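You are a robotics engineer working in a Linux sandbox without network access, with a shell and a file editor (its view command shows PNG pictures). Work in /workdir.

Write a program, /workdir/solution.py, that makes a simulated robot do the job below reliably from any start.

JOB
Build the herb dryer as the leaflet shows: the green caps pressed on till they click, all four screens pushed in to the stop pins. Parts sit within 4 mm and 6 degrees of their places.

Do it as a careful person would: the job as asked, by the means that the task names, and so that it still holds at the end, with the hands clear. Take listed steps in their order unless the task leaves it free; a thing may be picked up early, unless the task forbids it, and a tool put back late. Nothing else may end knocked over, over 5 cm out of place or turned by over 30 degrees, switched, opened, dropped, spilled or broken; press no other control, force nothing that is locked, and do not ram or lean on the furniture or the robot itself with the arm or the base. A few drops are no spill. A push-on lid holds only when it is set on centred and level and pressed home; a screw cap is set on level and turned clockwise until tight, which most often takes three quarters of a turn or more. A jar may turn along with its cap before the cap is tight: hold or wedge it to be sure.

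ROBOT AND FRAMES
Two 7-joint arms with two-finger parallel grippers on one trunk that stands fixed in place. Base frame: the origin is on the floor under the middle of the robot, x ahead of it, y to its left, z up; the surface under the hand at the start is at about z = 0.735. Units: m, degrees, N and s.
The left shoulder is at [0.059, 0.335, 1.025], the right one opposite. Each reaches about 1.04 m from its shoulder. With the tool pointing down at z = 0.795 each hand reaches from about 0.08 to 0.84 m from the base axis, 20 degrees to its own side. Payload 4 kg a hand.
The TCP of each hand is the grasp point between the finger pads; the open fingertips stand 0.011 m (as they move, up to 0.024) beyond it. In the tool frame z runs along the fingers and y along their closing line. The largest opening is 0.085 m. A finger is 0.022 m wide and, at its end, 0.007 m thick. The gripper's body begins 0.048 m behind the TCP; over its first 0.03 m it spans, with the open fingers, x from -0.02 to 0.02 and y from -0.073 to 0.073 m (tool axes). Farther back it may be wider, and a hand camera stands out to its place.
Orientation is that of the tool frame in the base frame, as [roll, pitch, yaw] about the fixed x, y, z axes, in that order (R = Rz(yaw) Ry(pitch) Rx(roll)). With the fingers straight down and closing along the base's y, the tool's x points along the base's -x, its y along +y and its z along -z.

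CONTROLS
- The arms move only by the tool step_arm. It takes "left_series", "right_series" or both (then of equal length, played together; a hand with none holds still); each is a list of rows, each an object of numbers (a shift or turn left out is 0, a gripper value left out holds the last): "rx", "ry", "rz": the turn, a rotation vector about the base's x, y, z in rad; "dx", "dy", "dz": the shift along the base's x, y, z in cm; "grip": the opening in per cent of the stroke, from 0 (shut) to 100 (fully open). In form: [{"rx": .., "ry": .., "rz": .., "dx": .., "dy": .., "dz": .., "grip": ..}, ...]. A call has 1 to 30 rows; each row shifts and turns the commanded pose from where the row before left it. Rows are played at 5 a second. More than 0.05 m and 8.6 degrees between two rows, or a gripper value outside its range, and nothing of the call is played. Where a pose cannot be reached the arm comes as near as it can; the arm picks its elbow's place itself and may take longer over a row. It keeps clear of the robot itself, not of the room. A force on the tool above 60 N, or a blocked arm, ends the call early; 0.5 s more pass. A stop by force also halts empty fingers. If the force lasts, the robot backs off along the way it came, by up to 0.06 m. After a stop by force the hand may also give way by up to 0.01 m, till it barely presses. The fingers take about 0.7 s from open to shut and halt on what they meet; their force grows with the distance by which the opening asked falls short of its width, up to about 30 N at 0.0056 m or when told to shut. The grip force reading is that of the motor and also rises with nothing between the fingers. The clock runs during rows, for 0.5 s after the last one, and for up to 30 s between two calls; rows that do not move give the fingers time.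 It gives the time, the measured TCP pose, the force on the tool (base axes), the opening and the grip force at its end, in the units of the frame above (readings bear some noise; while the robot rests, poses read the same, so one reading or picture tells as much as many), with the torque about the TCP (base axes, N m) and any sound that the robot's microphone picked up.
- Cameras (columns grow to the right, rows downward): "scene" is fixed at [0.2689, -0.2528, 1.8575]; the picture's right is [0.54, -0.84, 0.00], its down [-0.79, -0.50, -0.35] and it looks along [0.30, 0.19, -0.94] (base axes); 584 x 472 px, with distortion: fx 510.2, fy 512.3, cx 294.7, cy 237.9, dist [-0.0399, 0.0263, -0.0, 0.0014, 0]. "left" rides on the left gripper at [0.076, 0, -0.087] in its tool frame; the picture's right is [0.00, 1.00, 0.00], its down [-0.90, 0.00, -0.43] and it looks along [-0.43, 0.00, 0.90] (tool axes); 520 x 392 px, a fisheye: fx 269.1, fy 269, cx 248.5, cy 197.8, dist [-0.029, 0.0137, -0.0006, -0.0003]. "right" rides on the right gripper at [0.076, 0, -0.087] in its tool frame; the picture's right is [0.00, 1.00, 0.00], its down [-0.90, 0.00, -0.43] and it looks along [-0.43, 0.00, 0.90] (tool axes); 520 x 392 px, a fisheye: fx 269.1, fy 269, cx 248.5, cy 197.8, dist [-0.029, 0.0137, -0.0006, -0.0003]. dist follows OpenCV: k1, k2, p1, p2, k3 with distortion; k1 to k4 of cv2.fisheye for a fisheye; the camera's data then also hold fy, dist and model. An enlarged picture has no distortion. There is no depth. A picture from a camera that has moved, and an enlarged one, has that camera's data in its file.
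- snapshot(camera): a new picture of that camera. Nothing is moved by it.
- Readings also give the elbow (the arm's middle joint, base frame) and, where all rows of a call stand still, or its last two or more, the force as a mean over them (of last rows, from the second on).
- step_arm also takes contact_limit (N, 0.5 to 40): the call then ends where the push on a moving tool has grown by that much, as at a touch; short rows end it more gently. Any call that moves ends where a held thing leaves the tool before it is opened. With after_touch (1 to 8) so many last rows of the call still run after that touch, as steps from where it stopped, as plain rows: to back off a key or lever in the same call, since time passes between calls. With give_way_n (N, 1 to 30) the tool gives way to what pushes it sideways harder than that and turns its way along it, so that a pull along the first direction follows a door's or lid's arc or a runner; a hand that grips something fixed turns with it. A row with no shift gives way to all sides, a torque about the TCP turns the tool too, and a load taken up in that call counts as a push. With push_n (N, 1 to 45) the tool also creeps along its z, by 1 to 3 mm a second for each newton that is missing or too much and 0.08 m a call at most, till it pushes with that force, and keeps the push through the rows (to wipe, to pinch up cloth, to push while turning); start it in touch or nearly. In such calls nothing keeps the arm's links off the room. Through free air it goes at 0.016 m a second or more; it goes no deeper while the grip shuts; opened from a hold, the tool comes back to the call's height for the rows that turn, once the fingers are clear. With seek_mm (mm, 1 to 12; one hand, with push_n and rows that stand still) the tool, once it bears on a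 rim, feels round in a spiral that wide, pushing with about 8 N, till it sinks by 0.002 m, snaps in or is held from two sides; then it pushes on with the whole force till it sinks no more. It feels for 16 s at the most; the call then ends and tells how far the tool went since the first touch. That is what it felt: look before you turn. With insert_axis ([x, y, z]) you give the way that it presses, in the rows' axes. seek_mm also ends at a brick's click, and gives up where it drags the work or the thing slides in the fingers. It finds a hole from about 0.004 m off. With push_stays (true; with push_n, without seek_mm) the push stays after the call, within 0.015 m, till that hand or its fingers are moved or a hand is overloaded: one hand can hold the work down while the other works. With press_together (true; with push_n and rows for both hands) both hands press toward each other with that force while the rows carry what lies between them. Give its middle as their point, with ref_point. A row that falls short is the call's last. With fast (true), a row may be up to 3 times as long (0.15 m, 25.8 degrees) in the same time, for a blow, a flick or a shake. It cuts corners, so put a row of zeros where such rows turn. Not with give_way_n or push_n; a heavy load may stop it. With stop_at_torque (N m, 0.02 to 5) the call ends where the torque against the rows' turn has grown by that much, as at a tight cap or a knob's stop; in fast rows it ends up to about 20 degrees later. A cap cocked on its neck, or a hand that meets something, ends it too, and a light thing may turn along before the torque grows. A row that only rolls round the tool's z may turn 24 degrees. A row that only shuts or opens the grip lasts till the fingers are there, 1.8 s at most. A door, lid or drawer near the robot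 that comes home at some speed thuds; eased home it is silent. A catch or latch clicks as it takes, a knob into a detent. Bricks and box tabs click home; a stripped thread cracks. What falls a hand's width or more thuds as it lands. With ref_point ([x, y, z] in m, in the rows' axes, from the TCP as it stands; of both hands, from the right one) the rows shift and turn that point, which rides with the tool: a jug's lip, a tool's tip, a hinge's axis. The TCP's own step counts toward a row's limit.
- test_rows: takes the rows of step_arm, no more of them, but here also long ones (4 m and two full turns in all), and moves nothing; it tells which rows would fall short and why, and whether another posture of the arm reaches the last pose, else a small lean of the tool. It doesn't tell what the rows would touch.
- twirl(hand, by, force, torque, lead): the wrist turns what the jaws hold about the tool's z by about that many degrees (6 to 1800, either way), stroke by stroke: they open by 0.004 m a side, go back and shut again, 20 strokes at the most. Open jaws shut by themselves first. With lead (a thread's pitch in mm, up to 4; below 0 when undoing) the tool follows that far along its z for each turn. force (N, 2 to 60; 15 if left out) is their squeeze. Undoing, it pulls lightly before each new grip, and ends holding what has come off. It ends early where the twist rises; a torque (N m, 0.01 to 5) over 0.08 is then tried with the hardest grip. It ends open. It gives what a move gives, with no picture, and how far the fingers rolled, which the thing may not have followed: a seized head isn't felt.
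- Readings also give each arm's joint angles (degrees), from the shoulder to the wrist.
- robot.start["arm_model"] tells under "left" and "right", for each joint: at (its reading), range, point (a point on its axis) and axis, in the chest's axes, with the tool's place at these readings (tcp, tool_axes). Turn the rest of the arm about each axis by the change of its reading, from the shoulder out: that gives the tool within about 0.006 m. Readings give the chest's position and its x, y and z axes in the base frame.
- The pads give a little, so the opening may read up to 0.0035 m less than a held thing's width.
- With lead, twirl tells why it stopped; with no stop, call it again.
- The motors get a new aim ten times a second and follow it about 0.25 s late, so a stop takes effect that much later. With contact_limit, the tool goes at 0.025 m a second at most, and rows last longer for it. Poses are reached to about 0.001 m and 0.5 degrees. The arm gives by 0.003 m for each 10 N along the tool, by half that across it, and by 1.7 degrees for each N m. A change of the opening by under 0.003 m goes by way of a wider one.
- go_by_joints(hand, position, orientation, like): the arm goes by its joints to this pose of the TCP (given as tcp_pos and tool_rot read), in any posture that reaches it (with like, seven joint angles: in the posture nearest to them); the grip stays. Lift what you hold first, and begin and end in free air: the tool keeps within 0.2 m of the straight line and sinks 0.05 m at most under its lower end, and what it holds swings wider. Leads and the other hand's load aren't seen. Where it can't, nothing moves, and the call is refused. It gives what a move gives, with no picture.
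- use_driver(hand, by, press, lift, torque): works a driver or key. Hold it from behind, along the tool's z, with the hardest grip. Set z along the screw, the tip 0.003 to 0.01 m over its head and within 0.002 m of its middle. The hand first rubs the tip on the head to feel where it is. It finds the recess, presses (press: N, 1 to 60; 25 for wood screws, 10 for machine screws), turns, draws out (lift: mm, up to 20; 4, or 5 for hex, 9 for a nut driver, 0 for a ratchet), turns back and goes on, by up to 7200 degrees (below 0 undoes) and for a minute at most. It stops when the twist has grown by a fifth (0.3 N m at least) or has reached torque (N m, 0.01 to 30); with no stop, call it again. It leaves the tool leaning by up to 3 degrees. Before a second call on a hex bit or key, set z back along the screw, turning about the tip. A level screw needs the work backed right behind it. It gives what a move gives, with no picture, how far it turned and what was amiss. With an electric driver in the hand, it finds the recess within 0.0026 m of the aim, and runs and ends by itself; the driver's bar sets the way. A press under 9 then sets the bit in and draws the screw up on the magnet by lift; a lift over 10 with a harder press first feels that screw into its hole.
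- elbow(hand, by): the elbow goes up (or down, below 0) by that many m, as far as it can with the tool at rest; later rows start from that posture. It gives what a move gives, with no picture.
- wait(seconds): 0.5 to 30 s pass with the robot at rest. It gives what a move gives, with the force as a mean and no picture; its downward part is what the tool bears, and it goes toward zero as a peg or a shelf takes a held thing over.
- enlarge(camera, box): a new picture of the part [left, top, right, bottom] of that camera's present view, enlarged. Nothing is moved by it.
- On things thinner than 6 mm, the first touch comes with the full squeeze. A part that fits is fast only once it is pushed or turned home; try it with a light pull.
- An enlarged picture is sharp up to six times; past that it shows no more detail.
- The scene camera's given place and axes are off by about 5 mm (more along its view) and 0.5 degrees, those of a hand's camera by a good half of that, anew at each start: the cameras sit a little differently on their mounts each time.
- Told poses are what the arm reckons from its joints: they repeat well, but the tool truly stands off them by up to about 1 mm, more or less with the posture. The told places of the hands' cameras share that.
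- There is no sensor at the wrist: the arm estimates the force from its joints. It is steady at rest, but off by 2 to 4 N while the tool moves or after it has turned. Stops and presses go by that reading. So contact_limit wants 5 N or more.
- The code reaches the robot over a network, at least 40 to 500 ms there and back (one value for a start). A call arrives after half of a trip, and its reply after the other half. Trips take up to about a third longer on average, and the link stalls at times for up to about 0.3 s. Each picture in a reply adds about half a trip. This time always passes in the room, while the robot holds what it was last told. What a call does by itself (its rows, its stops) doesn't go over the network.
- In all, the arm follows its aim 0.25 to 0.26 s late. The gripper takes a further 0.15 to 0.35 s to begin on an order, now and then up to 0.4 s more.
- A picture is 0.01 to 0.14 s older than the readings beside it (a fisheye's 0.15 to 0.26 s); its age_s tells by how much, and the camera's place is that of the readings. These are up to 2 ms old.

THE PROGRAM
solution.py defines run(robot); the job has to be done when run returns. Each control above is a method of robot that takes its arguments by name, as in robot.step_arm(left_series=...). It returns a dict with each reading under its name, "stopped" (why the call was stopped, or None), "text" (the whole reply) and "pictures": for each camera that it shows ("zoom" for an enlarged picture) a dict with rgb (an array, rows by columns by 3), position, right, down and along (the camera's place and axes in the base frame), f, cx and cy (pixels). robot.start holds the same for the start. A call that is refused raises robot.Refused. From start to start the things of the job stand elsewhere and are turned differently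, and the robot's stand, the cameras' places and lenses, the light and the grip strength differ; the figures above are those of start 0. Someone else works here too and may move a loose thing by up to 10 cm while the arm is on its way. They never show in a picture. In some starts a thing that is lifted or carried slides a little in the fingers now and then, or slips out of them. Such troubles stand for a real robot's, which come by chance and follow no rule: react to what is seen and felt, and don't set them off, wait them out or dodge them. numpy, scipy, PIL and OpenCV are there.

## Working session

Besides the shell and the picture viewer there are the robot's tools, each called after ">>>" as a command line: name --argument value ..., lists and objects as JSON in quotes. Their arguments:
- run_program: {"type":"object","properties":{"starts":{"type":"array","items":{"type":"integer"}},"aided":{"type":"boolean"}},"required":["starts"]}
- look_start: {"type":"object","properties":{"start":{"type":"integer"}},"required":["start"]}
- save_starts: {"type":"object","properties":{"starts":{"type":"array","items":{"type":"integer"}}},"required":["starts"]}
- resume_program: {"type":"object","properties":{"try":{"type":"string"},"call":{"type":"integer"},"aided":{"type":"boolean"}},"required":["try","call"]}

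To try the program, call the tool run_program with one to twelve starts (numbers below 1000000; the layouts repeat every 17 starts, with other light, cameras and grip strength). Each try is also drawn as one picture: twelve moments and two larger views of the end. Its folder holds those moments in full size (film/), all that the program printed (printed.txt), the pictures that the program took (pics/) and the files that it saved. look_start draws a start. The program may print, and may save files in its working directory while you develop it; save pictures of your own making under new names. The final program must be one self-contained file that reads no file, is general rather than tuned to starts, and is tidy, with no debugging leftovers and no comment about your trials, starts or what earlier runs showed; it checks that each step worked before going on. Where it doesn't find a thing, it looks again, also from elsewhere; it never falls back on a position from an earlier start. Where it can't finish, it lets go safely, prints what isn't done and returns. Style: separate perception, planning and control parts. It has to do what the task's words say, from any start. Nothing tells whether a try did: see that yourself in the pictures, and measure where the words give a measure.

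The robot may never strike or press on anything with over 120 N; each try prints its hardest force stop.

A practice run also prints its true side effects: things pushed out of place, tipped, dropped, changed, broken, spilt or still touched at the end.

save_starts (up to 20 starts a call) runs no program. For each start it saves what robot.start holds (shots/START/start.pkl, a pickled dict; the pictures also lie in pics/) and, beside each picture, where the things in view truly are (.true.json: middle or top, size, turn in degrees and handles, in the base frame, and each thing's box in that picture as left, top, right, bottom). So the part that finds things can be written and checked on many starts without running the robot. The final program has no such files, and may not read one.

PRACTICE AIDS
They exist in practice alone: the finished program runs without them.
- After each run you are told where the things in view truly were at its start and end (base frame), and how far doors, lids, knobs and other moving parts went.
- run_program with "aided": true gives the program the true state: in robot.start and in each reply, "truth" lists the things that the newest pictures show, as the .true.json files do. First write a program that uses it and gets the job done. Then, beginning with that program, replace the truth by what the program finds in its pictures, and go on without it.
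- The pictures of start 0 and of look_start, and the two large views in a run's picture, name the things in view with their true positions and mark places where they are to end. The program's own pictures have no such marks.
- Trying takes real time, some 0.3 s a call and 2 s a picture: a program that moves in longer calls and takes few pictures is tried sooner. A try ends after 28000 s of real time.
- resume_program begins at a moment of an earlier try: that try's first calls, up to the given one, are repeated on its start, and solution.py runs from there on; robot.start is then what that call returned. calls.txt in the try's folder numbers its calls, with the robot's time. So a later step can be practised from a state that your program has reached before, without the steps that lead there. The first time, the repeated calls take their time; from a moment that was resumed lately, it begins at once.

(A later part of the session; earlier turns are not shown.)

```bash
cd /workdir && sed -n 336,378p src/a_geometry.py; cat src/d_kin.py src/e_plan.py
```

```text
# A rail's origin is its middle; it runs along y.
RAIL = Shape(
    "top rail", boxes=[(-10, 10, -98, 98, -6, 6)],
    edges=[rectangle(-10, 10, -98, 98, z) for z in (-6, 6)]
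    + [[(x, y, -6), (x, y, 6)] for x in (-10, 10) for y in (-98, 98)]
    + [ring(0, y, z, 5.1) for y in (-81, -35, 35, 81) for z in (-6, 6)],
    colours={"brown": [(0, y, 0) for y in (-92, -65, -50, -15, 15, 50, 65, 92)]},
    rests=[LEVEL, turn("y", 90)], twins=[LEVEL] + [turn(axis, 180) for axis in "xyz"])

# A cap's origin is its middle; its mouth faces -z.
CAP = Shape(
    "green cap", rods=[(0, 0, -9, 9, 9.5)], edges=[ring(0, 0, -9, 4.8)],
    rounds=[lathe(0, 0, fillet(9.5, -9, -0.5) + fillet(9.5, 9, 2))],
    colours={"green": ring(0, 0, 0, 5.5, 6)[1:]},
    rests=[LEVEL, turn("y", 90), turn("y", 180)], twins=ROUND)

# A pin's origin is its tip.
PIN = Shape(
    "stop pin", rods=[(0, 0, 0, 176, 3.5), (0, 0, 175, 191, 9)],
    rounds=[lathe(0, 0, [(2, 0), (3.5, 3), (3.5, 175)]),
            lathe(0, 0, [(9, 175)] + fillet(9, 191, 2))],
    colours={"red": ring(0, 0, 183, 4, 4)[1:]}, rests=[turn("y", 88.2)], twins=ROUND)

# A screen's origin is the middle of its underside; the handle points along -x.
SCREEN_RIM = [(-50, -72), (-42, -75), (42, -75), (50, -72), (50, 72), (42, 75), (-42, 75),
              (-50, 72), (-50, -72)]
SCREEN = Shape(
    "screen",
    boxes=[(-50, -41, -72, 72, 0, 16), (41, 50, -72, 72, 0, 16), (-43, 43, -75, -66, 0, 16),
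           (-43, 43, 66, 75, 0, 16), (-43, 43, -68, 68, 0, 2), (-74, -49, -8.5, 8.5, 0, 16)],
    edges=[[(x, y, z) for x, y in SCREEN_RIM] for z in (0, 16)]
    + [rectangle(-41, 41, -66, 66, 16)],
    rounds=[np.vstack([lathe(x, y, fillet(1.5, 0, -1.5) + fillet(1.5, 16, 1.5))[::3]
                       for x in (-72.5, -51.5) for y in (-7, 7)])],
    colours={"yellow": [(x, y, 8) for x in (-45.5, 45.5) for y in (-55, -25, 25, 55)]
             + [(x, y, 8) for x in (-25, 25) for y in (-70.5, 70.5)], "brown": [(-62, 0, 8)]},
    rests=[LEVEL, turn("x", 180), turn("y", 90)])

KIT = {FRAME: 2, PIN: 2, SCREEN: 4, RAIL: 2, CAP: 4}
IN_HOLDERS = {
    FRAME: [shift(0.01, 0, -0.026) @ turn("z", yaw) @ shift(y=-0.34) for yaw in (0, 180)],
    PIN: [shift(-0.105, y, -0.026) for y in (-0.34, 0.34)]}



# ======================================================================================
# Planning
# ======================================================================================

def rotations(axis, angles):
    """A stack of rotation matrices about one axis."""
    flat = Rotation.from_euler(axis, np.reshape(angles, (-1, 1)), degrees=True).as_matrix()
    return flat.reshape(*np.shape(angles), 3, 3)


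def zyz_angles(r, sign):
    """The angles of three joints that turn about z, y and z, with the given sign of the bend."""
    return np.degrees(np.stack([np.arctan2(sign * r[..., 1, 2], sign * r[..., 0, 2]),
                                sign * np.arccos(np.clip(r[..., 2, 2], -1, 1)),
                                np.arctan2(sign * r[..., 2, 1], -sign * r[..., 2, 0])], axis=-1))


def triad(z, y):
    x = unit(np.cross(y, z))
    return np.stack(np.broadcast_arrays(x, np.cross(unit(z), x), unit(z)), axis=-1)


class Kinematics:
    """One arm: a ball-jointed shoulder, an elbow and a ball-jointed wrist."""

    SWIVELS = np.radians(np.arange(-80, 81, 10))

    def __init__(self, model, chest):
        unbend, axes, points = np.eye(4), [], []
        for axis, point, angle in zip(model["axis"], np.array(model["point"]), model["at"]):
            axes.append(unbend[:3, :3] @ axis)
            points.append(apply(unbend, point))
            back = from_twist(np.r_[0, 0, 0, -np.radians(angle) * unit(np.array(axis))])
            unbend = unbend @ shift(*point) @ back @ shift(*-point)
        self.signs = np.sign(np.sum(axes, axis=1))
        self.limits = np.array(model["range"], float)
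        self.shoulder = points[1] + chest
        self.upper_arm, self.forearm = points[3] - points[1], points[5] - points[3]
        self.hand_length = norm(apply(unbend, model["tcp"]) - points[5])
        self.tool_axes = np.round(unbend[:3, :3] @ np.array(model["tool_axes"]).T)
        self.refused = []

    def forward(self, joints):
        """The tool's pose, the elbow and the wrist for one posture or a stack of them."""
        links = list(itertools.accumulate(
            (rotations(axis, joints[..., k] * self.signs[k]) for k, axis in enumerate("zyzyzyz")),
            np.matmul))
        elbow = self.shoulder + links[2] @ self.upper_arm
        wrist = elbow + links[3] @ self.forearm
        tool = np.zeros(joints.shape[:-1] + (4, 4)) + np.eye(4)
        tool[..., :3, :3] = links[6] @ self.tool_axes
        tool[..., :3, 3] = wrist + self.hand_length * tool[..., :3, 2]
        return tool, elbow, wrist

    def inverse(self, tools):
        """All sampled postures for each tool pose, and how awkward each is."""
        span = tools[:, :3, 3] - self.hand_length * tools[:, :3, 2] - self.shoulder
        lengths = norm(self.upper_arm) ** 2 + norm(self.forearm) ** 2
        cosine = (norm(span) ** 2 - lengths) / (2 * self.upper_arm[2] * self.forearm[2])
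        bend = np.degrees(np.arccos(np.clip(cosine, -1, 1)))
        elbow = rotations("y", bend)
        folded = triad(self.upper_arm + elbow @ self.forearm, np.array([0.0, 1.0, 0.0]))
        level = unit(np.cross(UP, span))
        hinge = (level[:, None] * np.cos(self.SWIVELS)[:, None]
                 + np.cross(unit(span), level)[:, None] * np.sin(self.SWIVELS)[:, None])
        shoulder = triad(span[:, None], hinge) @ np.swapaxes(folded, 1, 2)[:, None]
        wrist = (np.swapaxes(shoulder @ elbow[:, None], 2, 3)
                 @ (tools[:, :3, :3] @ self.tool_axes.T)[:, None])
        bends = np.broadcast_to(bend[:, None, None], shoulder.shape[:2] + (1,))
        forward = np.where(shoulder[..., 0, 2] - shoulder[..., 2, 0] > 0, 1, -1)
        joints = self.signs * np.concatenate([
            np.concatenate([zyz_angles(shoulder, forward), bends, zyz_angles(wrist, sign)], axis=-1)
            for sign in (1, -1)], axis=1)
        swivel = (np.tile(self.SWIVELS, 2) / np.radians(40)) ** 2
        return joints, self.strain(joints) + swivel

    def strain(self, joints):
        """A penalty for joints near their stops and for a nearly straight elbow, wrist or
        shoulder; infinite where the arm should not go."""
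        room = np.minimum(joints - self.limits[:, 0], self.limits[:, 1] - joints).min(-1)
        room = np.min([room, joints[..., 3] / 2 - 6, np.abs(joints[..., 5]),
                       np.abs(joints[..., 1]) + 8], axis=0)
        return np.where((room > 6) & ~self.is_refused(joints),
                        (np.maximum(28 - room, 0) / 13) ** 2, np.inf)

    def is_refused(self, joints):
        """Tells which postures are like one that the robot would not take."""
        return np.any([np.abs(joints - posture).max(-1) < degrees
                       for posture, degrees in self.refused], axis=0)


class Setback(Exception):
    """A step did not go as planned; it may still work after a fresh look."""


class Blocked(Setback):
    """There is no free path."""


class Refusal(Setback):
    """The robot would not make a move."""


# A pinch is a place where the fingers can close along its y, with the tool coming down its z and
# tilted about its y: (pose in the part, width in mm, largest tilt, penalty).
PINCHES = {
    FRAME: [(shift(z=0.15), 9, 30, 0)]
    + [(shift(z=0.154) @ turn("x", side), 21.7, 60, 4) for side in (-90, 90)],
    RAIL: [(shift(y=y) @ turn("z", 90), 20, 45, 40 * y) for y in (0, 0.02, 0.05, 0.085)]
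    + [(turn("YZ", [90, 90]), 12, 45, 4)],
    CAP: [(shift(z=z), 19, 180, 0) for z in (0, 0.005)],
    PIN: [(shift(z=z), 18, 105, 0) for z in (0.183, 0.188)],
    SCREEN: [(shift(-0.064, 0, z), 17, 180, 0) for z in (0.008, 0.012)]
    + [(shift(-0.067, 0, 0.01), 17, 15, 0.5)]
    + [(shift(0, y, 0.01), 9, 15, 2) for y in (-0.0705, 0.0705)]
    + [(shift(0.0455, 0, 0.01) @ turn("z", 90), 9, 15, 2)]}

# The points of a held part that go in first; the hand's camera has to see some of them.
LEADS = {FRAME: [(x, y, 0) for x in (-0.061, 0.061) for y in (-0.005, 0.005)],
         RAIL: [(x, y, 0.006) for x in (-0.005, 0.005) for y in (-0.081, 0.081)],
         CAP: [(0, 0, -0.025), (0, 0, -0.035)],
         PIN: [(0, 0, -0.03), (0, 0, -0.04)],
         SCREEN: [(x, y, 0.016) for x in (-0.042, 0.042) for y in (-0.075, 0.075)]}

# How far the fingertips may go beyond a pinch, and how much wider than the part they may open.
DEPTHS = (10, 6.5, 4.3, 1.8, -1, -4.3)
FINGER_ROOMS = (16 * MM, 9 * MM, 4 * MM)
APPROACH = 45 * MM


class Grasp:
    """The tool's pose in a part's frame and the width between the pads; also how much of a pad
    covers the part (mm^2), how long their contact is (mm) and how much the camera sees."""

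    def __init__(self, shape, pose, width, penalty=0.0):
        self.pose, self.width = pose, width
        hand, tip = Body(gripper(width), pose), fingertip(width)
        pad = np.array([(x, 0, -z) for x in range(-10, 11) for z in np.arange(0.5, 37)]) * MM
        self.area = np.sum(shape.distance(apply(pose, pad + tip * UP)) < 0)
        core = pad[(np.abs(pad[:, 0]) < 9 * MM) & (pad[:, 2] < -2 * MM)]
        contact = core[shape.distance(apply(pose, core + (0, width / 2 - 0.05 * MM, tip))) < 0]
        self.span = norm(np.ptp(contact, axis=0)) / MM if len(contact) else 0
        self.cost = penalty + 300 / max(self.area, 1) + 25 / max(self.span, 1)
        eye, leads = (pose @ CAMERA)[:3, 3], np.array(LEADS[shape])
        x, y, z = apply(inv(pose @ CAMERA), leads).T
        self.sight = np.mean((np.abs(x) < 1.2 * z) & (np.abs(y) < 0.85 * z)
                             & ~hand.hides(leads, eye) & ~shape.hides(leads, eye))


@functools.lru_cache(maxsize=None)
def grasps_of(shape):
    grasps = []
    for site, width, most, penalty in PINCHES[shape]:
        width *= MM
        tilts = [tilt for tilt in range(-165, 181, 15) if abs(tilt) <= most]
        flips = (0,) if shape.twins is ROUND else (0, 180)
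        for tilt, flip, depth in itertools.product(tilts, flips, DEPTHS):
            pose = site @ turn("YZ", [180 + tilt, flip]) @ shift(z=depth * MM - fingertip(width))
            hands = [Body(gripper(width + 4 * MM), pose @ shift(aside * MM, 0, -back * MM))
                     for aside in (-1.5, 1.5) for back in (0, 8)]
            if clearance(hands, shape.surface, 0.01).min() > 1.4 * MM:
                grasps.append(Grasp(shape, pose, width, penalty))
    return [grasp for grasp in grasps if grasp.area > 80 and grasp.span > 6]


def presses():
    """The ways to set the shut fingers on the middle of a cap's top."""
    return [Grasp(CAP, shift(z=CAP.high[2]) @ turn("y", 180 + tilt)
                  @ shift(11 * MM * np.sign(tilt), 0, -fingertip(0)), 0.0)
            for tilt in range(-45, 46, 15)]


Reach = namedtuple("Reach", "cost pose opening outside inside away")
Transfer = namedtuple("Transfer", "cost arm grasp pick place station")


class Station:
    """A pose at which a part is taken or left, and the straight way by which it goes or comes.

    A reach tells how an arm serves it: the part's pose (of those that look alike), how wide the
    hand opens, and its postures: drawn back, at the part, and at the far end of the part's way."""

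    def __init__(self, planner, part, pose, way):
        self.planner, self.shape, self.pose, self.way = planner, part.shape, pose, way
        self.obstacles = planner.place.bodies(but=part)
        self._postures = functools.lru_cache(None)(self._postures)
        self._crowding = functools.lru_cache(None)(self._crowding)
        ground = planner.place.ground_under(apply(pose, part.shape.middle))
        floor = planner.place.table if ground in (planner.place.table, None) else planner.place.board
        self.floor = floor.top[2, 3]

    def reach(self, arm, grasp, coming_from=None):
        """The best way for the arm to serve the station with this grasp, or None."""
        joints, costs = self._postures(arm, grasp)
        if coming_from is not None and len(costs):
            costs = costs + travel_cost(coming_from, joints[0])
        best = None
        for twin in np.argsort(costs.min(1, initial=np.inf)):
            if costs[twin].min() >= (best.cost if best else np.inf):
                break
            crowding, opening = self._crowding(grasp, twin)
            totals = costs[twin] + crowding
            for index in np.argsort(totals):
                if totals[index] >= (best.cost - 0.3 if best else np.inf):
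                    break
                if self.planner.arm_room(arm, joints[:, twin, index]).min() > Planner.MARGIN:
                    best = Reach(totals[index], self.pose @ self.shape.twins[twin], opening,
                                 *joints[:, twin, index])
        return best

    def _postures(self, arm, grasp):
        tools = self.pose @ self.shape.twins @ grasp.pose
        above = apply(tools, gripper(grasp.width).corners)[..., 2].min(1) > self.floor
        if not above.any():
            return None, np.zeros((0, 0))
        keys = np.array([tools @ shift(z=-APPROACH), tools, shift(*self.way) @ tools])
        joints, costs = arm.kinematics.inverse(keys.reshape(-1, 4, 4))
        joints, costs = joints.reshape(3, len(tools), -1, 7), costs.reshape(3, len(tools), -1)
        sweep = np.abs(np.diff(joints, axis=0)).max((0, 3))
        slant = angle_between(tools[:, :3, 2], -UP)[:, None]
        across = max(-np.sign(arm.kinematics.shoulder[1]) * self.pose[1, 3] - 0.1, 0)
        costs = costs.max(0) + sweep / 40 + (slant / 45) ** 2 + 10 * across
        return joints, np.where((sweep < 60) & above[:, None], costs, np.inf)

    def _crowding(self, grasp, twin):
        """A penalty for how near the hand comes to other things (infinite if it would touch), and
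        the widest opening for which there is room."""
        tool = self.pose @ self.shape.twins[twin] @ grasp.pose
        laden = self._room(grasp.width, [shift(*t * self.way) @ tool for t in (0, 0.25, 0.6, 1)])
        for penalty, extra in enumerate(FINGER_ROOMS if laden > 0 else ()):
            opening = grasp.width + extra
            empty = self._room(opening, [tool @ shift(z=-t * APPROACH) for t in (0, 0.5, 1)])
            if empty > 0:
                return 1.5 * penalty + 2 - min(laden, empty) / (7.5 * MM), opening
        return np.inf, None

    def _room(self, gap, tools):
        """The hand's spare distance from other things; the floor counts only if it is touched."""
        skin, room = gripper(gap).surface, 15 * MM
        points, slack = apply(np.array(tools), skin), np.where(skin[:, 2] > 0, MM, 5 * MM)
        for body in bodies_near(self.obstacles, points, 20 * MM):
            least = np.min(body.distance(points, 20 * MM) - slack)
            if least < 0:
                return least
            if body.shape not in (BOARD, TABLE):
                room = min(room, least)
        return room


def travel_cost(start, postures):
    """Bending the wrist over to its other side takes a wide swing of the hand."""
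    change, flipped = np.abs(postures - start), postures[..., 5] * start[5] < 0
    return change.max(-1) / 100 + flipped * change[..., 5] / 30


class Planner:
    """Chooses grasps, postures, points of view and free paths. While one arm gets about, the
    other waits, as a rule in its parking posture."""

    MARGIN = 25 * MM
    LINK_RADIUS = 60 * MM

    def __init__(self, place, arms):
        self.place, self.arms, self.rng = place, arms, np.random.default_rng(0)
        self.parking = {arm: self._parking(arm) for arm in arms}

    def _parking(self, arm):
        """A posture beside the work that keeps well off the wall."""
        side = np.sign(arm.kinematics.shoulder[1])
        y = side * max(side * self.place.base.pose[1, 3] + 0.44, 0.3)
        tools = np.array([shift(x, y, 1.08) @ turn("ZY", [90 * side, 180]) for x in (0.3, 0.34)])
        joints, costs = arm.kinematics.inverse(tools)
        joints = joints.reshape(-1, 7)
        return joints[np.argmin(costs.ravel() - 400 * self.room(arm, joints, [arm.other.joints]))]

    def _robot_bodies(self, arm, other_joints):
        """The trunk and the other arm, in each of the given postures or else parked."""
        other, bodies = arm.other, [Body(TRUNK, LEVEL)]
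        for joints in other_joints or [self.parking[other]]:
            tool, elbow, wrist = other.kinematics.forward(joints)
            bodies += [Body(LINK, along(elbow, end - elbow))
                       for end in (other.kinematics.shoulder, wrist)]
            bodies.append(Body(gripper(other.gap), tool))
        return bodies

    def arm_room(self, arm, postures, other_joints=None):
        """For each posture, the distance of the arm's links from all else, and that of its hand
        from the robot itself."""
        tools, elbows, wrists = arm.kinematics.forward(postures)
        steps = np.linspace(0, 1, 6)[:, None, None]
        shoulder = arm.kinematics.shoulder
        centres = np.concatenate([elbows + 0.5 * steps * (shoulder - elbows),
                                  elbows + steps * (wrists - elbows)])
        robot = self._robot_bodies(arm, other_joints)
        hand = apply(tools, np.vstack([gripper(0.04).corners, gripper(0.04).surface[::16]]))
        return np.minimum(
            clearance(robot + self.place.bodies(), centres, 0.12).min(0) - self.LINK_RADIUS,
            clearance(robot, hand, 0.08).min(1) - 0.02)

    def room(self, arm, postures, other_joints=None):
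        """For each posture, how far the arm, its hand and its load are from touching anything."""
        skin = gripper(arm.gap).surface[::3]
        if arm.load:
            skin = np.vstack([skin, apply(inv(arm.pose), arm.load.surface)])
        points = apply(arm.kinematics.forward(postures)[0], skin)
        return np.minimum(
            clearance(self.place.bodies(but=arm.load), points, 2 * self.MARGIN).min(1),
            self.arm_room(arm, postures, other_joints))

    def footing(self, arm, postures):
        """For each posture, how far the load is inside the table's open edges, less a share of its
        height over the table."""
        if not arm.load:
            return np.ones(len(postures))
        tools = inv(self.place.table.top) @ arm.kinematics.forward(postures)[0]
        x, y, z = apply(tools @ inv(arm.pose), [arm.load.middle])[:, 0].T
        return np.minimum(x - TABLE.low[0], y - TABLE.low[1]) - 0.3 * z

    def route(self, arm, goal):
        """The postures through which the arm can swing freely to the goal. If it can be, a load
        stays low and over the table."""
        footing = min(*self.footing(arm, np.array([arm.joints, goal])), 0.1)
        tries = [(1, 0.02), (0.6, 0.02)] + [(0.6, 0.06), (0.6, np.inf)] * bool(arm.load)
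        for share, slack in tries:
            if postures := self._route(arm, goal, share * self.MARGIN, footing - slack):
                return postures
        raise Blocked(f"the {arm.hand} arm has no free path")

    def _route(self, arm, goal, margin, footing):
        other, ends = [arm.other.joints], np.array([arm.joints, goal])
        end_room = self.room(arm, ends, other) - 2 * MM
        end_points = arm.kinematics.forward(ends)[0][:, :3, 3]

        def is_free(a, b):
            path = np.linspace(a, b, int(np.max(np.abs(b - a) / (1.5, 1.5, 2, 2, 3, 3, 6))) + 3)
            track = arm.kinematics.forward(path)[0][:, :3, 3]
            bulge = norm(track - np.linspace(track[0], track[-1], len(track))).max()
            dip = track[[0, -1], 2].min() - track[:, 2].min()
            if (bulge > 0.17 or dip > 0.035 or self.footing(arm, path).min() < footing
                    or np.any(arm.kinematics.is_refused(path[1:]))):
                return False
            needed = np.min(end_room + 0.2 * norm(track[:, None] - end_points), axis=1)
            return all(np.all(self.room(arm, path[k::4], other) > np.minimum(needed[k::4], margin))
                       for k in range(min(4, len(path))))

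        stops = self._detours(arm, *ends)
        usable = (self.room(arm, stops, other) > margin) & (self.footing(arm, stops) > footing)
        nodes = np.vstack([ends, stops[usable]])
        leg_is_free = functools.lru_cache(None)(lambda a, b: is_free(nodes[a], nodes[b]))
        lengths = norm(nodes[:, None] - nodes) ** 1.3 + 60
        for _ in range(600):
            onward, path = dijkstra(lengths, indices=1, return_predecessors=True)[1], [0]
            if onward[0] < 0:
                break
            while path[-1] != 1:
                path.append(onward[path[-1]])
            legs = [sorted(leg) for leg in zip(path, path[1:])]
            if all(leg_is_free(*leg) for leg in legs):
                return list(nodes[path[1:]])
            for a, b in legs:
                if not leg_is_free(a, b):
                    lengths[a, b] = lengths[b, a] = np.inf
                    lengths[[node for node in (a, b) if node > 1]] += 30
        return None

    def _detours(self, arm, start, goal):
        """Postures at and between start and goal with the hand raised, and shifted at random from
        the arc of the swing or from a place in the box that the two span."""
        rng = self.rng
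        share, lift, scatter = np.array(list(itertools.product(
            (0, 0, 0.17, 0.25, 0.33, 0.42, 0.5, 0.58, 0.67, 0.75, 0.83, 1, 1),
            (0.015, 0.03, 0.06, 0.1, 0.16, 0.24, 0.32), (0, 0.3, 0.6, 1, 1.3)))).T[..., None]
        shares = share + scatter * share * (1 - share) * rng.normal(size=(len(share), 7))
        straight = rng.random(share.shape) < 0.5
        stops = start + np.where(straight, share, shares) * (goal - start)

        def place(joints):
            return arm.kinematics.forward(joints)[0][..., :3, 3]

        in_box = np.clip(share + 0.6 * scatter * rng.normal(size=(len(share), 3)), -0.1, 1.1)
        line = place(start) + in_box * (place(goal) - place(start))
        moves = (straight * (line - place(stops))
                 + lift * (UP + scatter * rng.normal(size=line.shape) * (1, 1, 0.4)))
        for _ in range(4):
            track = place(stops[:, None] + np.eye(8, 7))
            stops = stops + (moves[:, None] / 4 @ np.linalg.pinv(track[:, :7] - track[:, 7:]))[:, 0]
        return stops[np.isfinite(arm.kinematics.strain(stops))]

    def viewpoint(self, arm, points, distance, dislike, but=None, other_joints=None):
        """A posture from which the hand's camera sees the points. `dislike` rates the directions
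        from the points to the eye, together with the tool poses."""
        target = (points.min(0) + points.max(0)) / 2
        directions = [UP] + [turn("ZY", [azimuth, slant])[:3, 2] for azimuth in range(0, 360, 30)
                             for slant in (12, 25, 38, 52, 65, 78)]
        eyes = np.array([target + scale * distance * d for scale in (1, 1.4) for d in directions])
        sights = np.array([along(eye, target - eye) for eye in eyes])
        tools = (sights[:, None] @ ROUND[::2] @ inv(SIGHT)).reshape(-1, 4, 4)
        bodies = self.place.bodies(but) + self._robot_bodies(arm, other_joints)
        points = points[::len(points) // 40 + 1]
        lines = np.tile(points, (len(eyes), 1)), np.repeat(eyes, len(points), axis=0)
        hidden = np.any([body.hides(*lines) for body in bodies], axis=0)
        eye_costs = 8 * hidden.reshape(len(eyes), -1).mean(1) + 3 * norm(eyes - target) / distance
        joints, costs = arm.kinematics.inverse(tools)
        costs += travel_cost(arm.joints, joints)
        totals = (costs.min(1) + np.repeat(eye_costs, 12)
                  + dislike(np.repeat(unit(eyes - target), 12, axis=0), tools))
        order = np.argsort(totals)[:np.isfinite(totals).sum()]
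        for first in range(0, len(order), 12):
            batch = order[first:first + 12]
            postures = joints[batch, costs[batch].argmin(1)]
            if (free := self.room(arm, postures, other_joints) > 1.4 * self.MARGIN).any():
                return postures[free][0]
        raise Setback(f"the {arm.hand} hand finds no point of view")

    def transfer(self, source, target, holds):
        """The best of the holds (arm and grasp) that takes a part from one station to another."""
        best = None
        for arm, grasp, penalty in holds:
            pick = source.reach(arm, grasp, arm.joints)
            if pick and (best is None or penalty + pick.cost < best.cost):
                place = target.reach(arm, grasp, pick.away)
                if place and (best is None or penalty + pick.cost + place.cost < best.cost):
                    best = Transfer(penalty + pick.cost + place.cost, arm, grasp, pick, place, target)
        return best

    def holds(self, shape):
        """Each arm with each grasp, the firmest first."""
        return sorted(((arm, grasp, grasp.cost) for arm in self.arms for grasp in grasps_of(shape)),
                      key=lambda hold: hold[2])

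    def next_transfer(self, part, source, goal):
        """The move that brings a part to its goal or, if no grasp suits both ends, the first of
        the moves that lay it down in a better way. If it can be, the hand's camera sees the goal."""
        holds = self.holds(part.shape)
        sighted = [(arm, grasp, cost + 3 * (1 - grasp.sight))
                   for arm, grasp, cost in holds if grasp.sight > 0]
        for last_holds in (sighted, holds):
            if move := (self.transfer(source, goal, last_holds)
                        or self._restaging(part, source, goal, last_holds)):
                return move
        raise Setback(f"no grasp brings the {part.shape.name} to its place")

    def _restaging(self, part, source, goal, last_holds):
        holds = self.holds(part.shape)
        first_holds = [hold for hold in holds if source.reach(*hold[:2])]
        onward = [(arm, grasp, cost + reach.cost) for arm, grasp, cost in last_holds
                  if (reach := goal.reach(arm, grasp))]
        stages = self.stages(part) if first_holds else []
        for _ in range(3):
            onward.sort(key=lambda hold: hold[2])
            useful = [(stage, cost) for stage in stages
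                      if (cost := next((cost + reach.cost for arm, grasp, cost in onward
                                        if (reach := stage.reach(arm, grasp))), None))]
            moves = ((self.transfer(source, stage, first_holds), cost)
                     for stage, cost in sorted(useful, key=lambda entry: entry[1]))
            moves = list(itertools.islice(((move, cost) for move, cost in moves if move), 5))
            if moves:
                return min(moves, key=lambda entry: entry[0].cost + entry[1])[0]
            onward = [hold for hold in holds if any(stage.reach(*hold[:2]) for stage, _ in useful)]
        return None

    def stages(self, part, height=0.0):
        """For each way in which the part can lie, the roomiest spots on (or over) the board."""
        cell, top = 5 * MM, self.place.board.top
        origin = TABLE.low[:2] - 0.1
        floor = np.stack(np.meshgrid(np.arange(origin[0], 0.25, cell),
                                     np.arange(origin[1], 0.6, cell), 0.0, indexing="ij"), -1)[:, :, 0]
        room = np.min([body.distance(apply(top @ shift(z=5 * MM), floor), 0.06)
                       for body in self.place.bodies(but=part)
                       if body.shape not in (BOARD, TABLE)], axis=0)
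        inset = np.minimum(floor - BOARD.low, BOARD.high - floor)[..., :2].min(-1)
        spots = floor[::2, ::2][inset[::2, ::2] > min(0.045, 2 * part.shape.radius)]
        if part.shape.twins is ROUND:
            room = np.minimum(room, inset)
        stations = []
        for rest in part.shape.rests:
            upright = part.shape.twins is ROUND and abs(rest[2, 2]) > 0.9
            for yaw in (0,) if upright else range(0, 360, 30):
                pose = turn("z", yaw) @ part.shape.lying(rest)
                outline = apply(pose, part.shape.surface[::2])[:, :2]
                x, y = np.round((spots[:, None, :2] + outline - origin) / cell).astype(int).T
                clear = room[x, y].min(0)
                for wish in ((-0.14, -0.12, 0), (-0.14, 0.12, 0)):
                    best = np.argmax(clear - 0.08 * norm(spots - wish))
                    if clear[best] > 8 * MM:
                        lying = top @ shift(*spots[best] + height * UP) @ pose
                        stations.append(Station(self, part, lying, 0.04 * UP))
        return stations
```

```bash
cd /workdir && cat src/f_arm.py src/g_steps.py
```

```text
# ======================================================================================
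# Control
# ======================================================================================

class Arm:
    """Moves one arm, works its gripper and takes pictures with its camera. A part that it holds
    is its load; the load's pose follows the tool, and `hold` is how it was gripped. `mount` and
    `bias` correct the told pose of the camera and the told place of the hand; `trim` does so for
    the pictures of one spot. `sounds` lists the snaps and pops heard during its calls."""

    TOUCH = 7.0

    def __init__(self, robot, hand):
        start = robot.start
        self.robot, self.hand = robot, hand
        self.kinematics = Kinematics(start["arm_model"][hand], np.array(start["chest position"]))
        self.first_picture = start["pictures"][hand]
        self.board_tint = wood_tint(self.first_picture["rgb"])
        self.mount = self.bias = self.trim = LEVEL
        self.other, self.sounds = None, []
        self.load, self.load_width, self.hold = None, 0.0, LEVEL
        self._read(start)
        self.aim = self.pose[:3, 3]

    @property
    def body(self):
        return Body(gripper(self.gap), self.pose)

    def _read(self, reply):
        pose = (self.bias @ shift(*reply[f"{self.hand}_tcp_pos"])
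                @ turn("xyz", reply[f"{self.hand}_tool_rot"]))
        if self.load:
            self.load.pose = pose @ inv(self.pose) @ self.load.pose
        self.pose, self.reply = pose, reply
        self.joints = np.array(reply[f"{self.hand}_joint angles"], float)
        self.gap = reply[f"{self.hand}_finger_gap"]

    def _ask(self, control, **arguments):
        try:
            reply = getattr(self.robot, control)(**arguments)
        except self.robot.Refused as refusal:
            raise Refusal(f"the {self.hand} arm refused a call ({refusal})") from None
        for heard in re.findall("heard:(.*)", reply["text"]):
            self.sounds += re.findall("snap|pop", heard.replace("click", "snap"))
        return reply

    def _call(self, control, **arguments):
        """Makes one move and tells whether it ran to its end."""
        self._read(self._ask(control, **arguments))
        if self.reply["stopped"]:
            self.aim = self.pose[:3, 3]
        if self.load and self.gap < self.load_width - 4 * MM:
            name, self.load = self.load.shape.name, None
            raise Setback(f"the {name} left the fingers")
        return not self.reply["stopped"]

    def _play(self, rows, **options):
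        return self._call("step_arm", **{f"{self.hand}_series": rows}, **options)

    def _swing(self, joints):
        """Tells whether the arm got there. A late report of a lost load does not hold it up."""
        pose = self.kinematics.forward(joints)[0]
        for _ in range(2):
            if self._call("go_by_joints", hand=self.hand, position=pose[:3, 3].tolist(),
                          orientation=roll_pitch_yaw(pose).tolist(), like=joints.tolist()):
                self.aim, self.trim = (self.bias @ pose)[:3, 3], LEVEL
                return True
            if "left the tool" not in self.reply["stopped"]:
                break
        return False

    def swing_to(self, joints):
        """Goes to a posture by the joints, in shorter swings if the robot refuses a long one.
        If the arm meets something, it goes back and keeps off that place from then on."""
        start, sweep = self.joints, np.abs(joints - self.joints).max()
        try:
            arrived = self._swing(joints)
        except Refusal:
            if sweep < 25:
                self.kinematics.refused.append((joints, 0.8 * sweep))
                raise
            self.swing_to((start + joints) / 2)
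            self.swing_to(joints)
            return
        if not arrived:
            reason, gone = self.reply["stopped"], np.abs(self.joints - start).max()
            self.kinematics.refused.append((self.joints, min(0.8 * gone, 25)))
            self._swing(start)
            raise Setback(f"the {self.hand} arm was {reason}")

    def slide_to(self, pose, limit=None, pace=10 * MM):
        """Goes straight to a pose, by `pace` a row, and tells whether it got there before the push
        on the tool grew by the limit. Steps count from the aim, as the readings jitter about it."""
        step = np.r_[pose[:3, 3] - self.aim, step_between(self.pose, pose)[3:]]
        count = int(max(norm(step[:3]) / pace, norm(step[3:]) / np.radians(4))) + 1
        values = step / count * (100, 100, 100, 1, 1, 1)
        row = dict(zip(("dx", "dy", "dz", "rx", "ry", "rz"), values.tolist()))
        options = {"contact_limit": limit} if limit else {}
        for played in range(0, count, 30):
            if not self._play([row] * min(30, count - played), **options):
                return False
        self.aim = pose[:3, 3] + 0.25 * np.clip(self.pose[:3, 3] - pose[:3, 3], -MM, MM)
        return True

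    def feel_to(self, pose, pace=3 * MM, limit=TOUCH):
        """Like slide_to, but it gives up only at the second touch, since one may be just noise.
        Tells whether the tool got there: a light touch only holds it back."""
        if not self.slide_to(pose, limit, pace):
            self.slide_to(pose, limit, pace)
        return self.way_to(pose) < 2.5 * MM

    def way_to(self, pose):
        return norm(pose[:3, 3] - self.pose[:3, 3])

    def tool_for(self, pose):
        """The tool's pose that puts the load at the given pose."""
        return self.load.nearest_twin(pose) @ inv(self.load.pose) @ self.pose

    def grasp(self):
        return Grasp(self.load.shape, inv(self.load.pose) @ self.pose, self.gap)

    def set_gap(self, gap):
        self._play([{"grip": float(np.clip(100 * gap / 0.085, 0, 100))}])

    def grab(self, part, width):
        opening = self.gap
        self.set_gap(0)
        self._call("wait", seconds=0.5)
        if not -3.5 * MM < self.gap - width < 2.5 * MM:
            self.let_go(opening)
            raise Setback(f"the fingers did not close on the {part.shape.name}")
        self.load, self.load_width, self.hold = part, self.gap, inv(self.pose) @ part.pose

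    def let_go(self, opening):
        """Takes the push off the tool, opens the fingers and draws them back."""
        self.load = None
        if norm(self.aim - self.pose[:3, 3]) > MM:
            self.slide_to(self.pose)
        self.set_gap(opening)
        self.slide_to(self.pose @ shift(z=-APPROACH))

    def view_of(self, picture):
        told = shift(*picture["position"])
        axes = np.array([picture["right"], picture["down"], picture["along"]]).T
        told[:3, :3] = Rotation.from_matrix(axes).as_matrix()
        return View(picture, self.trim @ self.bias @ told @ self.mount, self.body, self.board_tint)

    def wide_view(self):
        self._call("wait", seconds=0.5)
        return self.view_of(self._ask("snapshot", camera=self.hand)["pictures"][self.hand])

    def close_views(self, *groups):
        """An enlarged view of each group of points that needs a closer one than the one before."""
        self._call("wait", seconds=0.5)
        lens = View(self.first_picture, self.pose @ CAMERA @ self.mount, None, None)
        views, last = [], np.inf
        for points in groups:
            pixels = np.clip(lens.project(points), 0, lens.size)
            half = np.clip(np.ptp(pixels, axis=0).max() / 2 + 14, 45, lens.size[1] / 2)
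            middle = np.clip((pixels.min(0) + pixels.max(0)) / 2, half, lens.size - half)
            if half < 0.55 * last:
                box, last = np.r_[middle - half, middle + half].astype(int).tolist(), half
                reply = self._ask("enlarge", camera=self.hand, box=box)
                views.append(self.view_of(reply["pictures"]["zoom"]))
        return views


# ======================================================================================
# The job
# ======================================================================================

# An opening on a part's way to its seat: how far from the seat the part is when it enters, the
# points of the part that enter, and the bodies that form the opening.
Gate = namedtuple("Gate", "distance lead guides")


class Step:
    """The fitting of one part. It goes to its seat along a straight way, against `direction`.

    standoff: how far before a gate it is lined up; probe: how far it is put in before that is
    checked; end: how far before the seat it is let go (below 0, the yielding arm aims beyond it);
    slack: how far its `mark` may end from its place (mm, along the base's axes); side: -1 on the
    right, 1 on the left; guides: the bodies that fix the seat; part: the body that sits there once
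    the step is done; misfits: those that would not hold there."""

    direction, standoff, probe, end = UP, 7 * MM, 6 * MM, -3 * MM
    mark, slack = (0, 0, 0), (3, 3, 2.5)

    def __init__(self, name, base, side=0):
        self.name, self.base, self.side = name, base, side
        self.part, self.misfits = None, []
        self.setbacks, self.tried_spots = 0, []

    @property
    def way(self):
        """From the seat to where the part is well clear of its guides."""
        return (self.gates()[0].distance + max(self.standoff, 18 * MM)) * self.direction

    def before_seat(self, distance):
        return shift(*distance * self.direction) @ self.seat()

    def held_at(self, distance):
        """How the part is to be held at this distance from its seat."""
        return self.before_seat(distance)

    def stages_of_entry(self):
        """A part of this kind at each gate and in the seat."""
        return [Body(self.shape, self.before_seat(distance))
                for distance in [0] + [gate.distance for gate in self.gates()]]

    def surroundings(self, gate, radius):
        """Points around a gate's opening and around the lead of the part that waits before it."""
        leads = np.vstack([apply(self.held_at(gate.distance + ahead), gate.lead)
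                           for ahead in (MM, self.standoff)])
        return (leads[:, None] + radius * np.vstack([np.eye(3), -np.eye(3)])).reshape(-1, 3)

    def offset(self, part):
        return apply(part.pose, self.mark) - apply(self.seat(), self.mark)

    def distance_left(self, part, gate=None):
        """How far the part, or its lead for a gate, has still to go."""
        if gate is None:
            return self.offset(part) @ self.direction
        entering = self.held_at(gate.distance)
        pose = Body(self.shape, entering).nearest_twin(part.pose)
        return gate.distance + np.max((apply(pose, gate.lead) - apply(entering, gate.lead))
                                      @ self.direction)

    def is_entered(self, part):
        """Whether the part is somewhere between its first gate and its seat."""
        distance = np.clip(self.distance_left(part), 0, self.gates()[0].distance)
        return part.shape is self.shape and part.is_near(self.before_seat(distance), 12, 12)

    def is_seated(self, part):
        offset = self.offset(part) @ self.base.pose[:3, :3]
        return np.all(np.abs(offset) / MM < self.slack) and part.is_near(self.seat(), 12, 6)

    def resting_pose(self, part):
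        """The seated part's pose, rid of what is only an error of measurement."""
        return self.seat()


class FrameStep(Step):
    """A frame tends to lean toward its runners. Set against the slot's inner wall, it cannot."""

    shape, probe, slack = FRAME, 5 * MM, (3.5, 3.5, 3.5)

    def __init__(self, name, base, side):
        super().__init__(name, base, side)
        self.guides = [base]

    def gates(self):
        return [Gate(SLOT_DEPTH, [(-0.06, 0, 0), (0.06, 0, 0)], self.guides)]

    def seat(self):
        return (self.base.pose @ shift(0, 0.081 * self.side, -SLOT_DEPTH)
                @ turn("z", 90 + 90 * self.side))

    def held_at(self, distance):
        at_wall = shift(y=2.5 * MM) @ turn("x", 1.1) if distance < 10 * MM else LEVEL
        return self.before_seat(distance) @ at_wall

    def resting_pose(self, part):
        x, y, _ = apply(inv(self.seat()) @ part.pose, (0, 0, 0.18))
        return self.seat() @ along((x, 0, 0), np.array([0, y, 0.18]))

    def point(self, x, z):
        """A point in the fitted frame's middle plane; x counts toward the rear of the dryer."""
        return apply(self.part.pose, np.array([-self.side * x, 0, z]) * MM)


class RailStep(Step):
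    """A rail is hooked aslant over the right dowel, which it then draws along till its other hole
    is over the left one."""

    shape, slack = RAIL, (3.5, 3.5, 3)

    def __init__(self, name, base, frames, x):
        super().__init__(name, base)
        self.frames, self.x = frames, x

    @property
    def guides(self):
        return [frame.part for frame in self.frames]

    def gates(self):
        return [Gate((22.3 - 7 * frame.side) * MM, [(0, 0.081 * frame.side, -0.006)], [frame.part])
                for frame in self.frames]

    def seat(self):
        right, left = (frame.point(self.x, 170.7) for frame in self.frames)
        return shift(*(right + left) / 2) @ turn("z", heading(left - right) - 90)

    def held_at(self, distance):
        pose = self.before_seat(distance)
        if distance < 8 * MM:
            return pose @ shift(y=-(inv(self.base.pose) @ pose)[1, 3])
        frame = self.frames[0 if distance > 23 * MM else 1]
        x, y, _ = apply(inv(pose), frame.point(self.x, 185))
        return pose @ shift(x, y - 0.081 * frame.side) @ turn("x", 5)

    def resting_pose(self, part):
        pose = Body(RAIL, self.seat()).nearest_twin(part.pose)
        return shift(*pose[:2, 3], self.seat()[2, 3]) @ turn("z", heading(pose[:, 1]) - 90)


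class CapStep(Step):
    """A cap looks the same whether it has snapped on or only lies on its dowel."""

    shape, standoff, probe = CAP, 24 * MM, 5 * MM

    def __init__(self, name, base, frame, rail):
        super().__init__(name, base, frame.side)
        self.frame, self.rail, self.snapped = frame, rail, False

    def is_seated(self, part):
        return self.snapped and super().is_seated(part)

    @property
    def guides(self):
        return [self.frame.part, self.rail.part]

    def gates(self):
        return [Gate(10.3 * MM, [(0, 0, -0.009)], [self.frame.part])]

    def seat(self):
        return shift(*self.frame.point(self.rail.x, 185.7))


class PinStep(Step):
    """Once a pin is in both its holes, it slides the last bit by itself."""

    shape, standoff, end = PIN, 10 * MM, 8 * MM
    mark, slack = (0, 0, 0.183), (5, 5, 4)

    def __init__(self, name, base, rail, side):
        super().__init__(name, base, side)
        self.rail = rail

    @property
    def guides(self):
        return [self.rail.part]

    def holes(self):
        lower = apply(self.base.pose, (0.048, 0.035 * self.side, 0))
        return lower, apply(self.rail.part.pose, (0, 0.035 * self.side, 0.006))

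    @property
    def direction(self):
        lower, upper = self.holes()
        return unit(upper - lower)

    def gates(self):
        return [Gate(175 * MM, [(0, 0, 0)], self.guides), Gate(16.3 * MM, [(0, 0, 0)], [self.base])]

    def seat(self):
        return along(self.holes()[1], self.direction) @ shift(z=-0.175)


class ScreenStep(Step):
    """A screen is carried in just above its runners and let down on them near the pins."""

    shape, standoff, probe, end, slack = SCREEN, 10 * MM, 25 * MM, -2 * MM, (4, 3.5, 3)

    def __init__(self, name, base, frames, height):
        super().__init__(name, base)
        self.frames, self.height = frames, height

    @property
    def guides(self):
        return [frame.part for frame in self.frames]

    @property
    def direction(self):
        return -self.base.pose[:3, 0]

    def gates(self):
        return [Gate(105 * MM, [(0.05, y, 0.016) for y in (-0.065, 0.065)], self.guides)]

    def seat(self):
        middle = np.mean([frame.point(0, self.height) for frame in self.frames], axis=0)
        _, y, z = apply(inv(self.base.pose), middle)
        return self.base.pose @ shift(-5 * MM, y, z)

    def is_seated(self, part):
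        return super().is_seated(part) and self.distance_left(part) < 2 * MM

    def held_at(self, distance):
        return shift(z=(3 if distance > 10 * MM else 0.5) * MM) @ self.before_seat(distance)


def assembly_steps(base):
    """The steps in the order of the leaflet."""
    sides = {"right": -1, "left": 1}
    frames = [FrameStep(f"{name} side frame", base, side) for name, side in sides.items()]
    rails = [RailStep(f"{name} rail", base, frames, x)
             for name, x in (("rear", 48.2), ("front", -48.2))]
    caps = [CapStep(f"{name} cap of the {rail.name}", base, frame, rail)
            for rail in rails for name, frame in zip(sides, frames)]
    pins = [PinStep(f"{name} stop pin", base, rails[0], side) for name, side in sides.items()]
    screens = [ScreenStep(f"screen {number}", base, frames, height)
               for number, height in enumerate(RUNNER_TOPS, 1)]
    return frames + rails + caps + pins + screens
```

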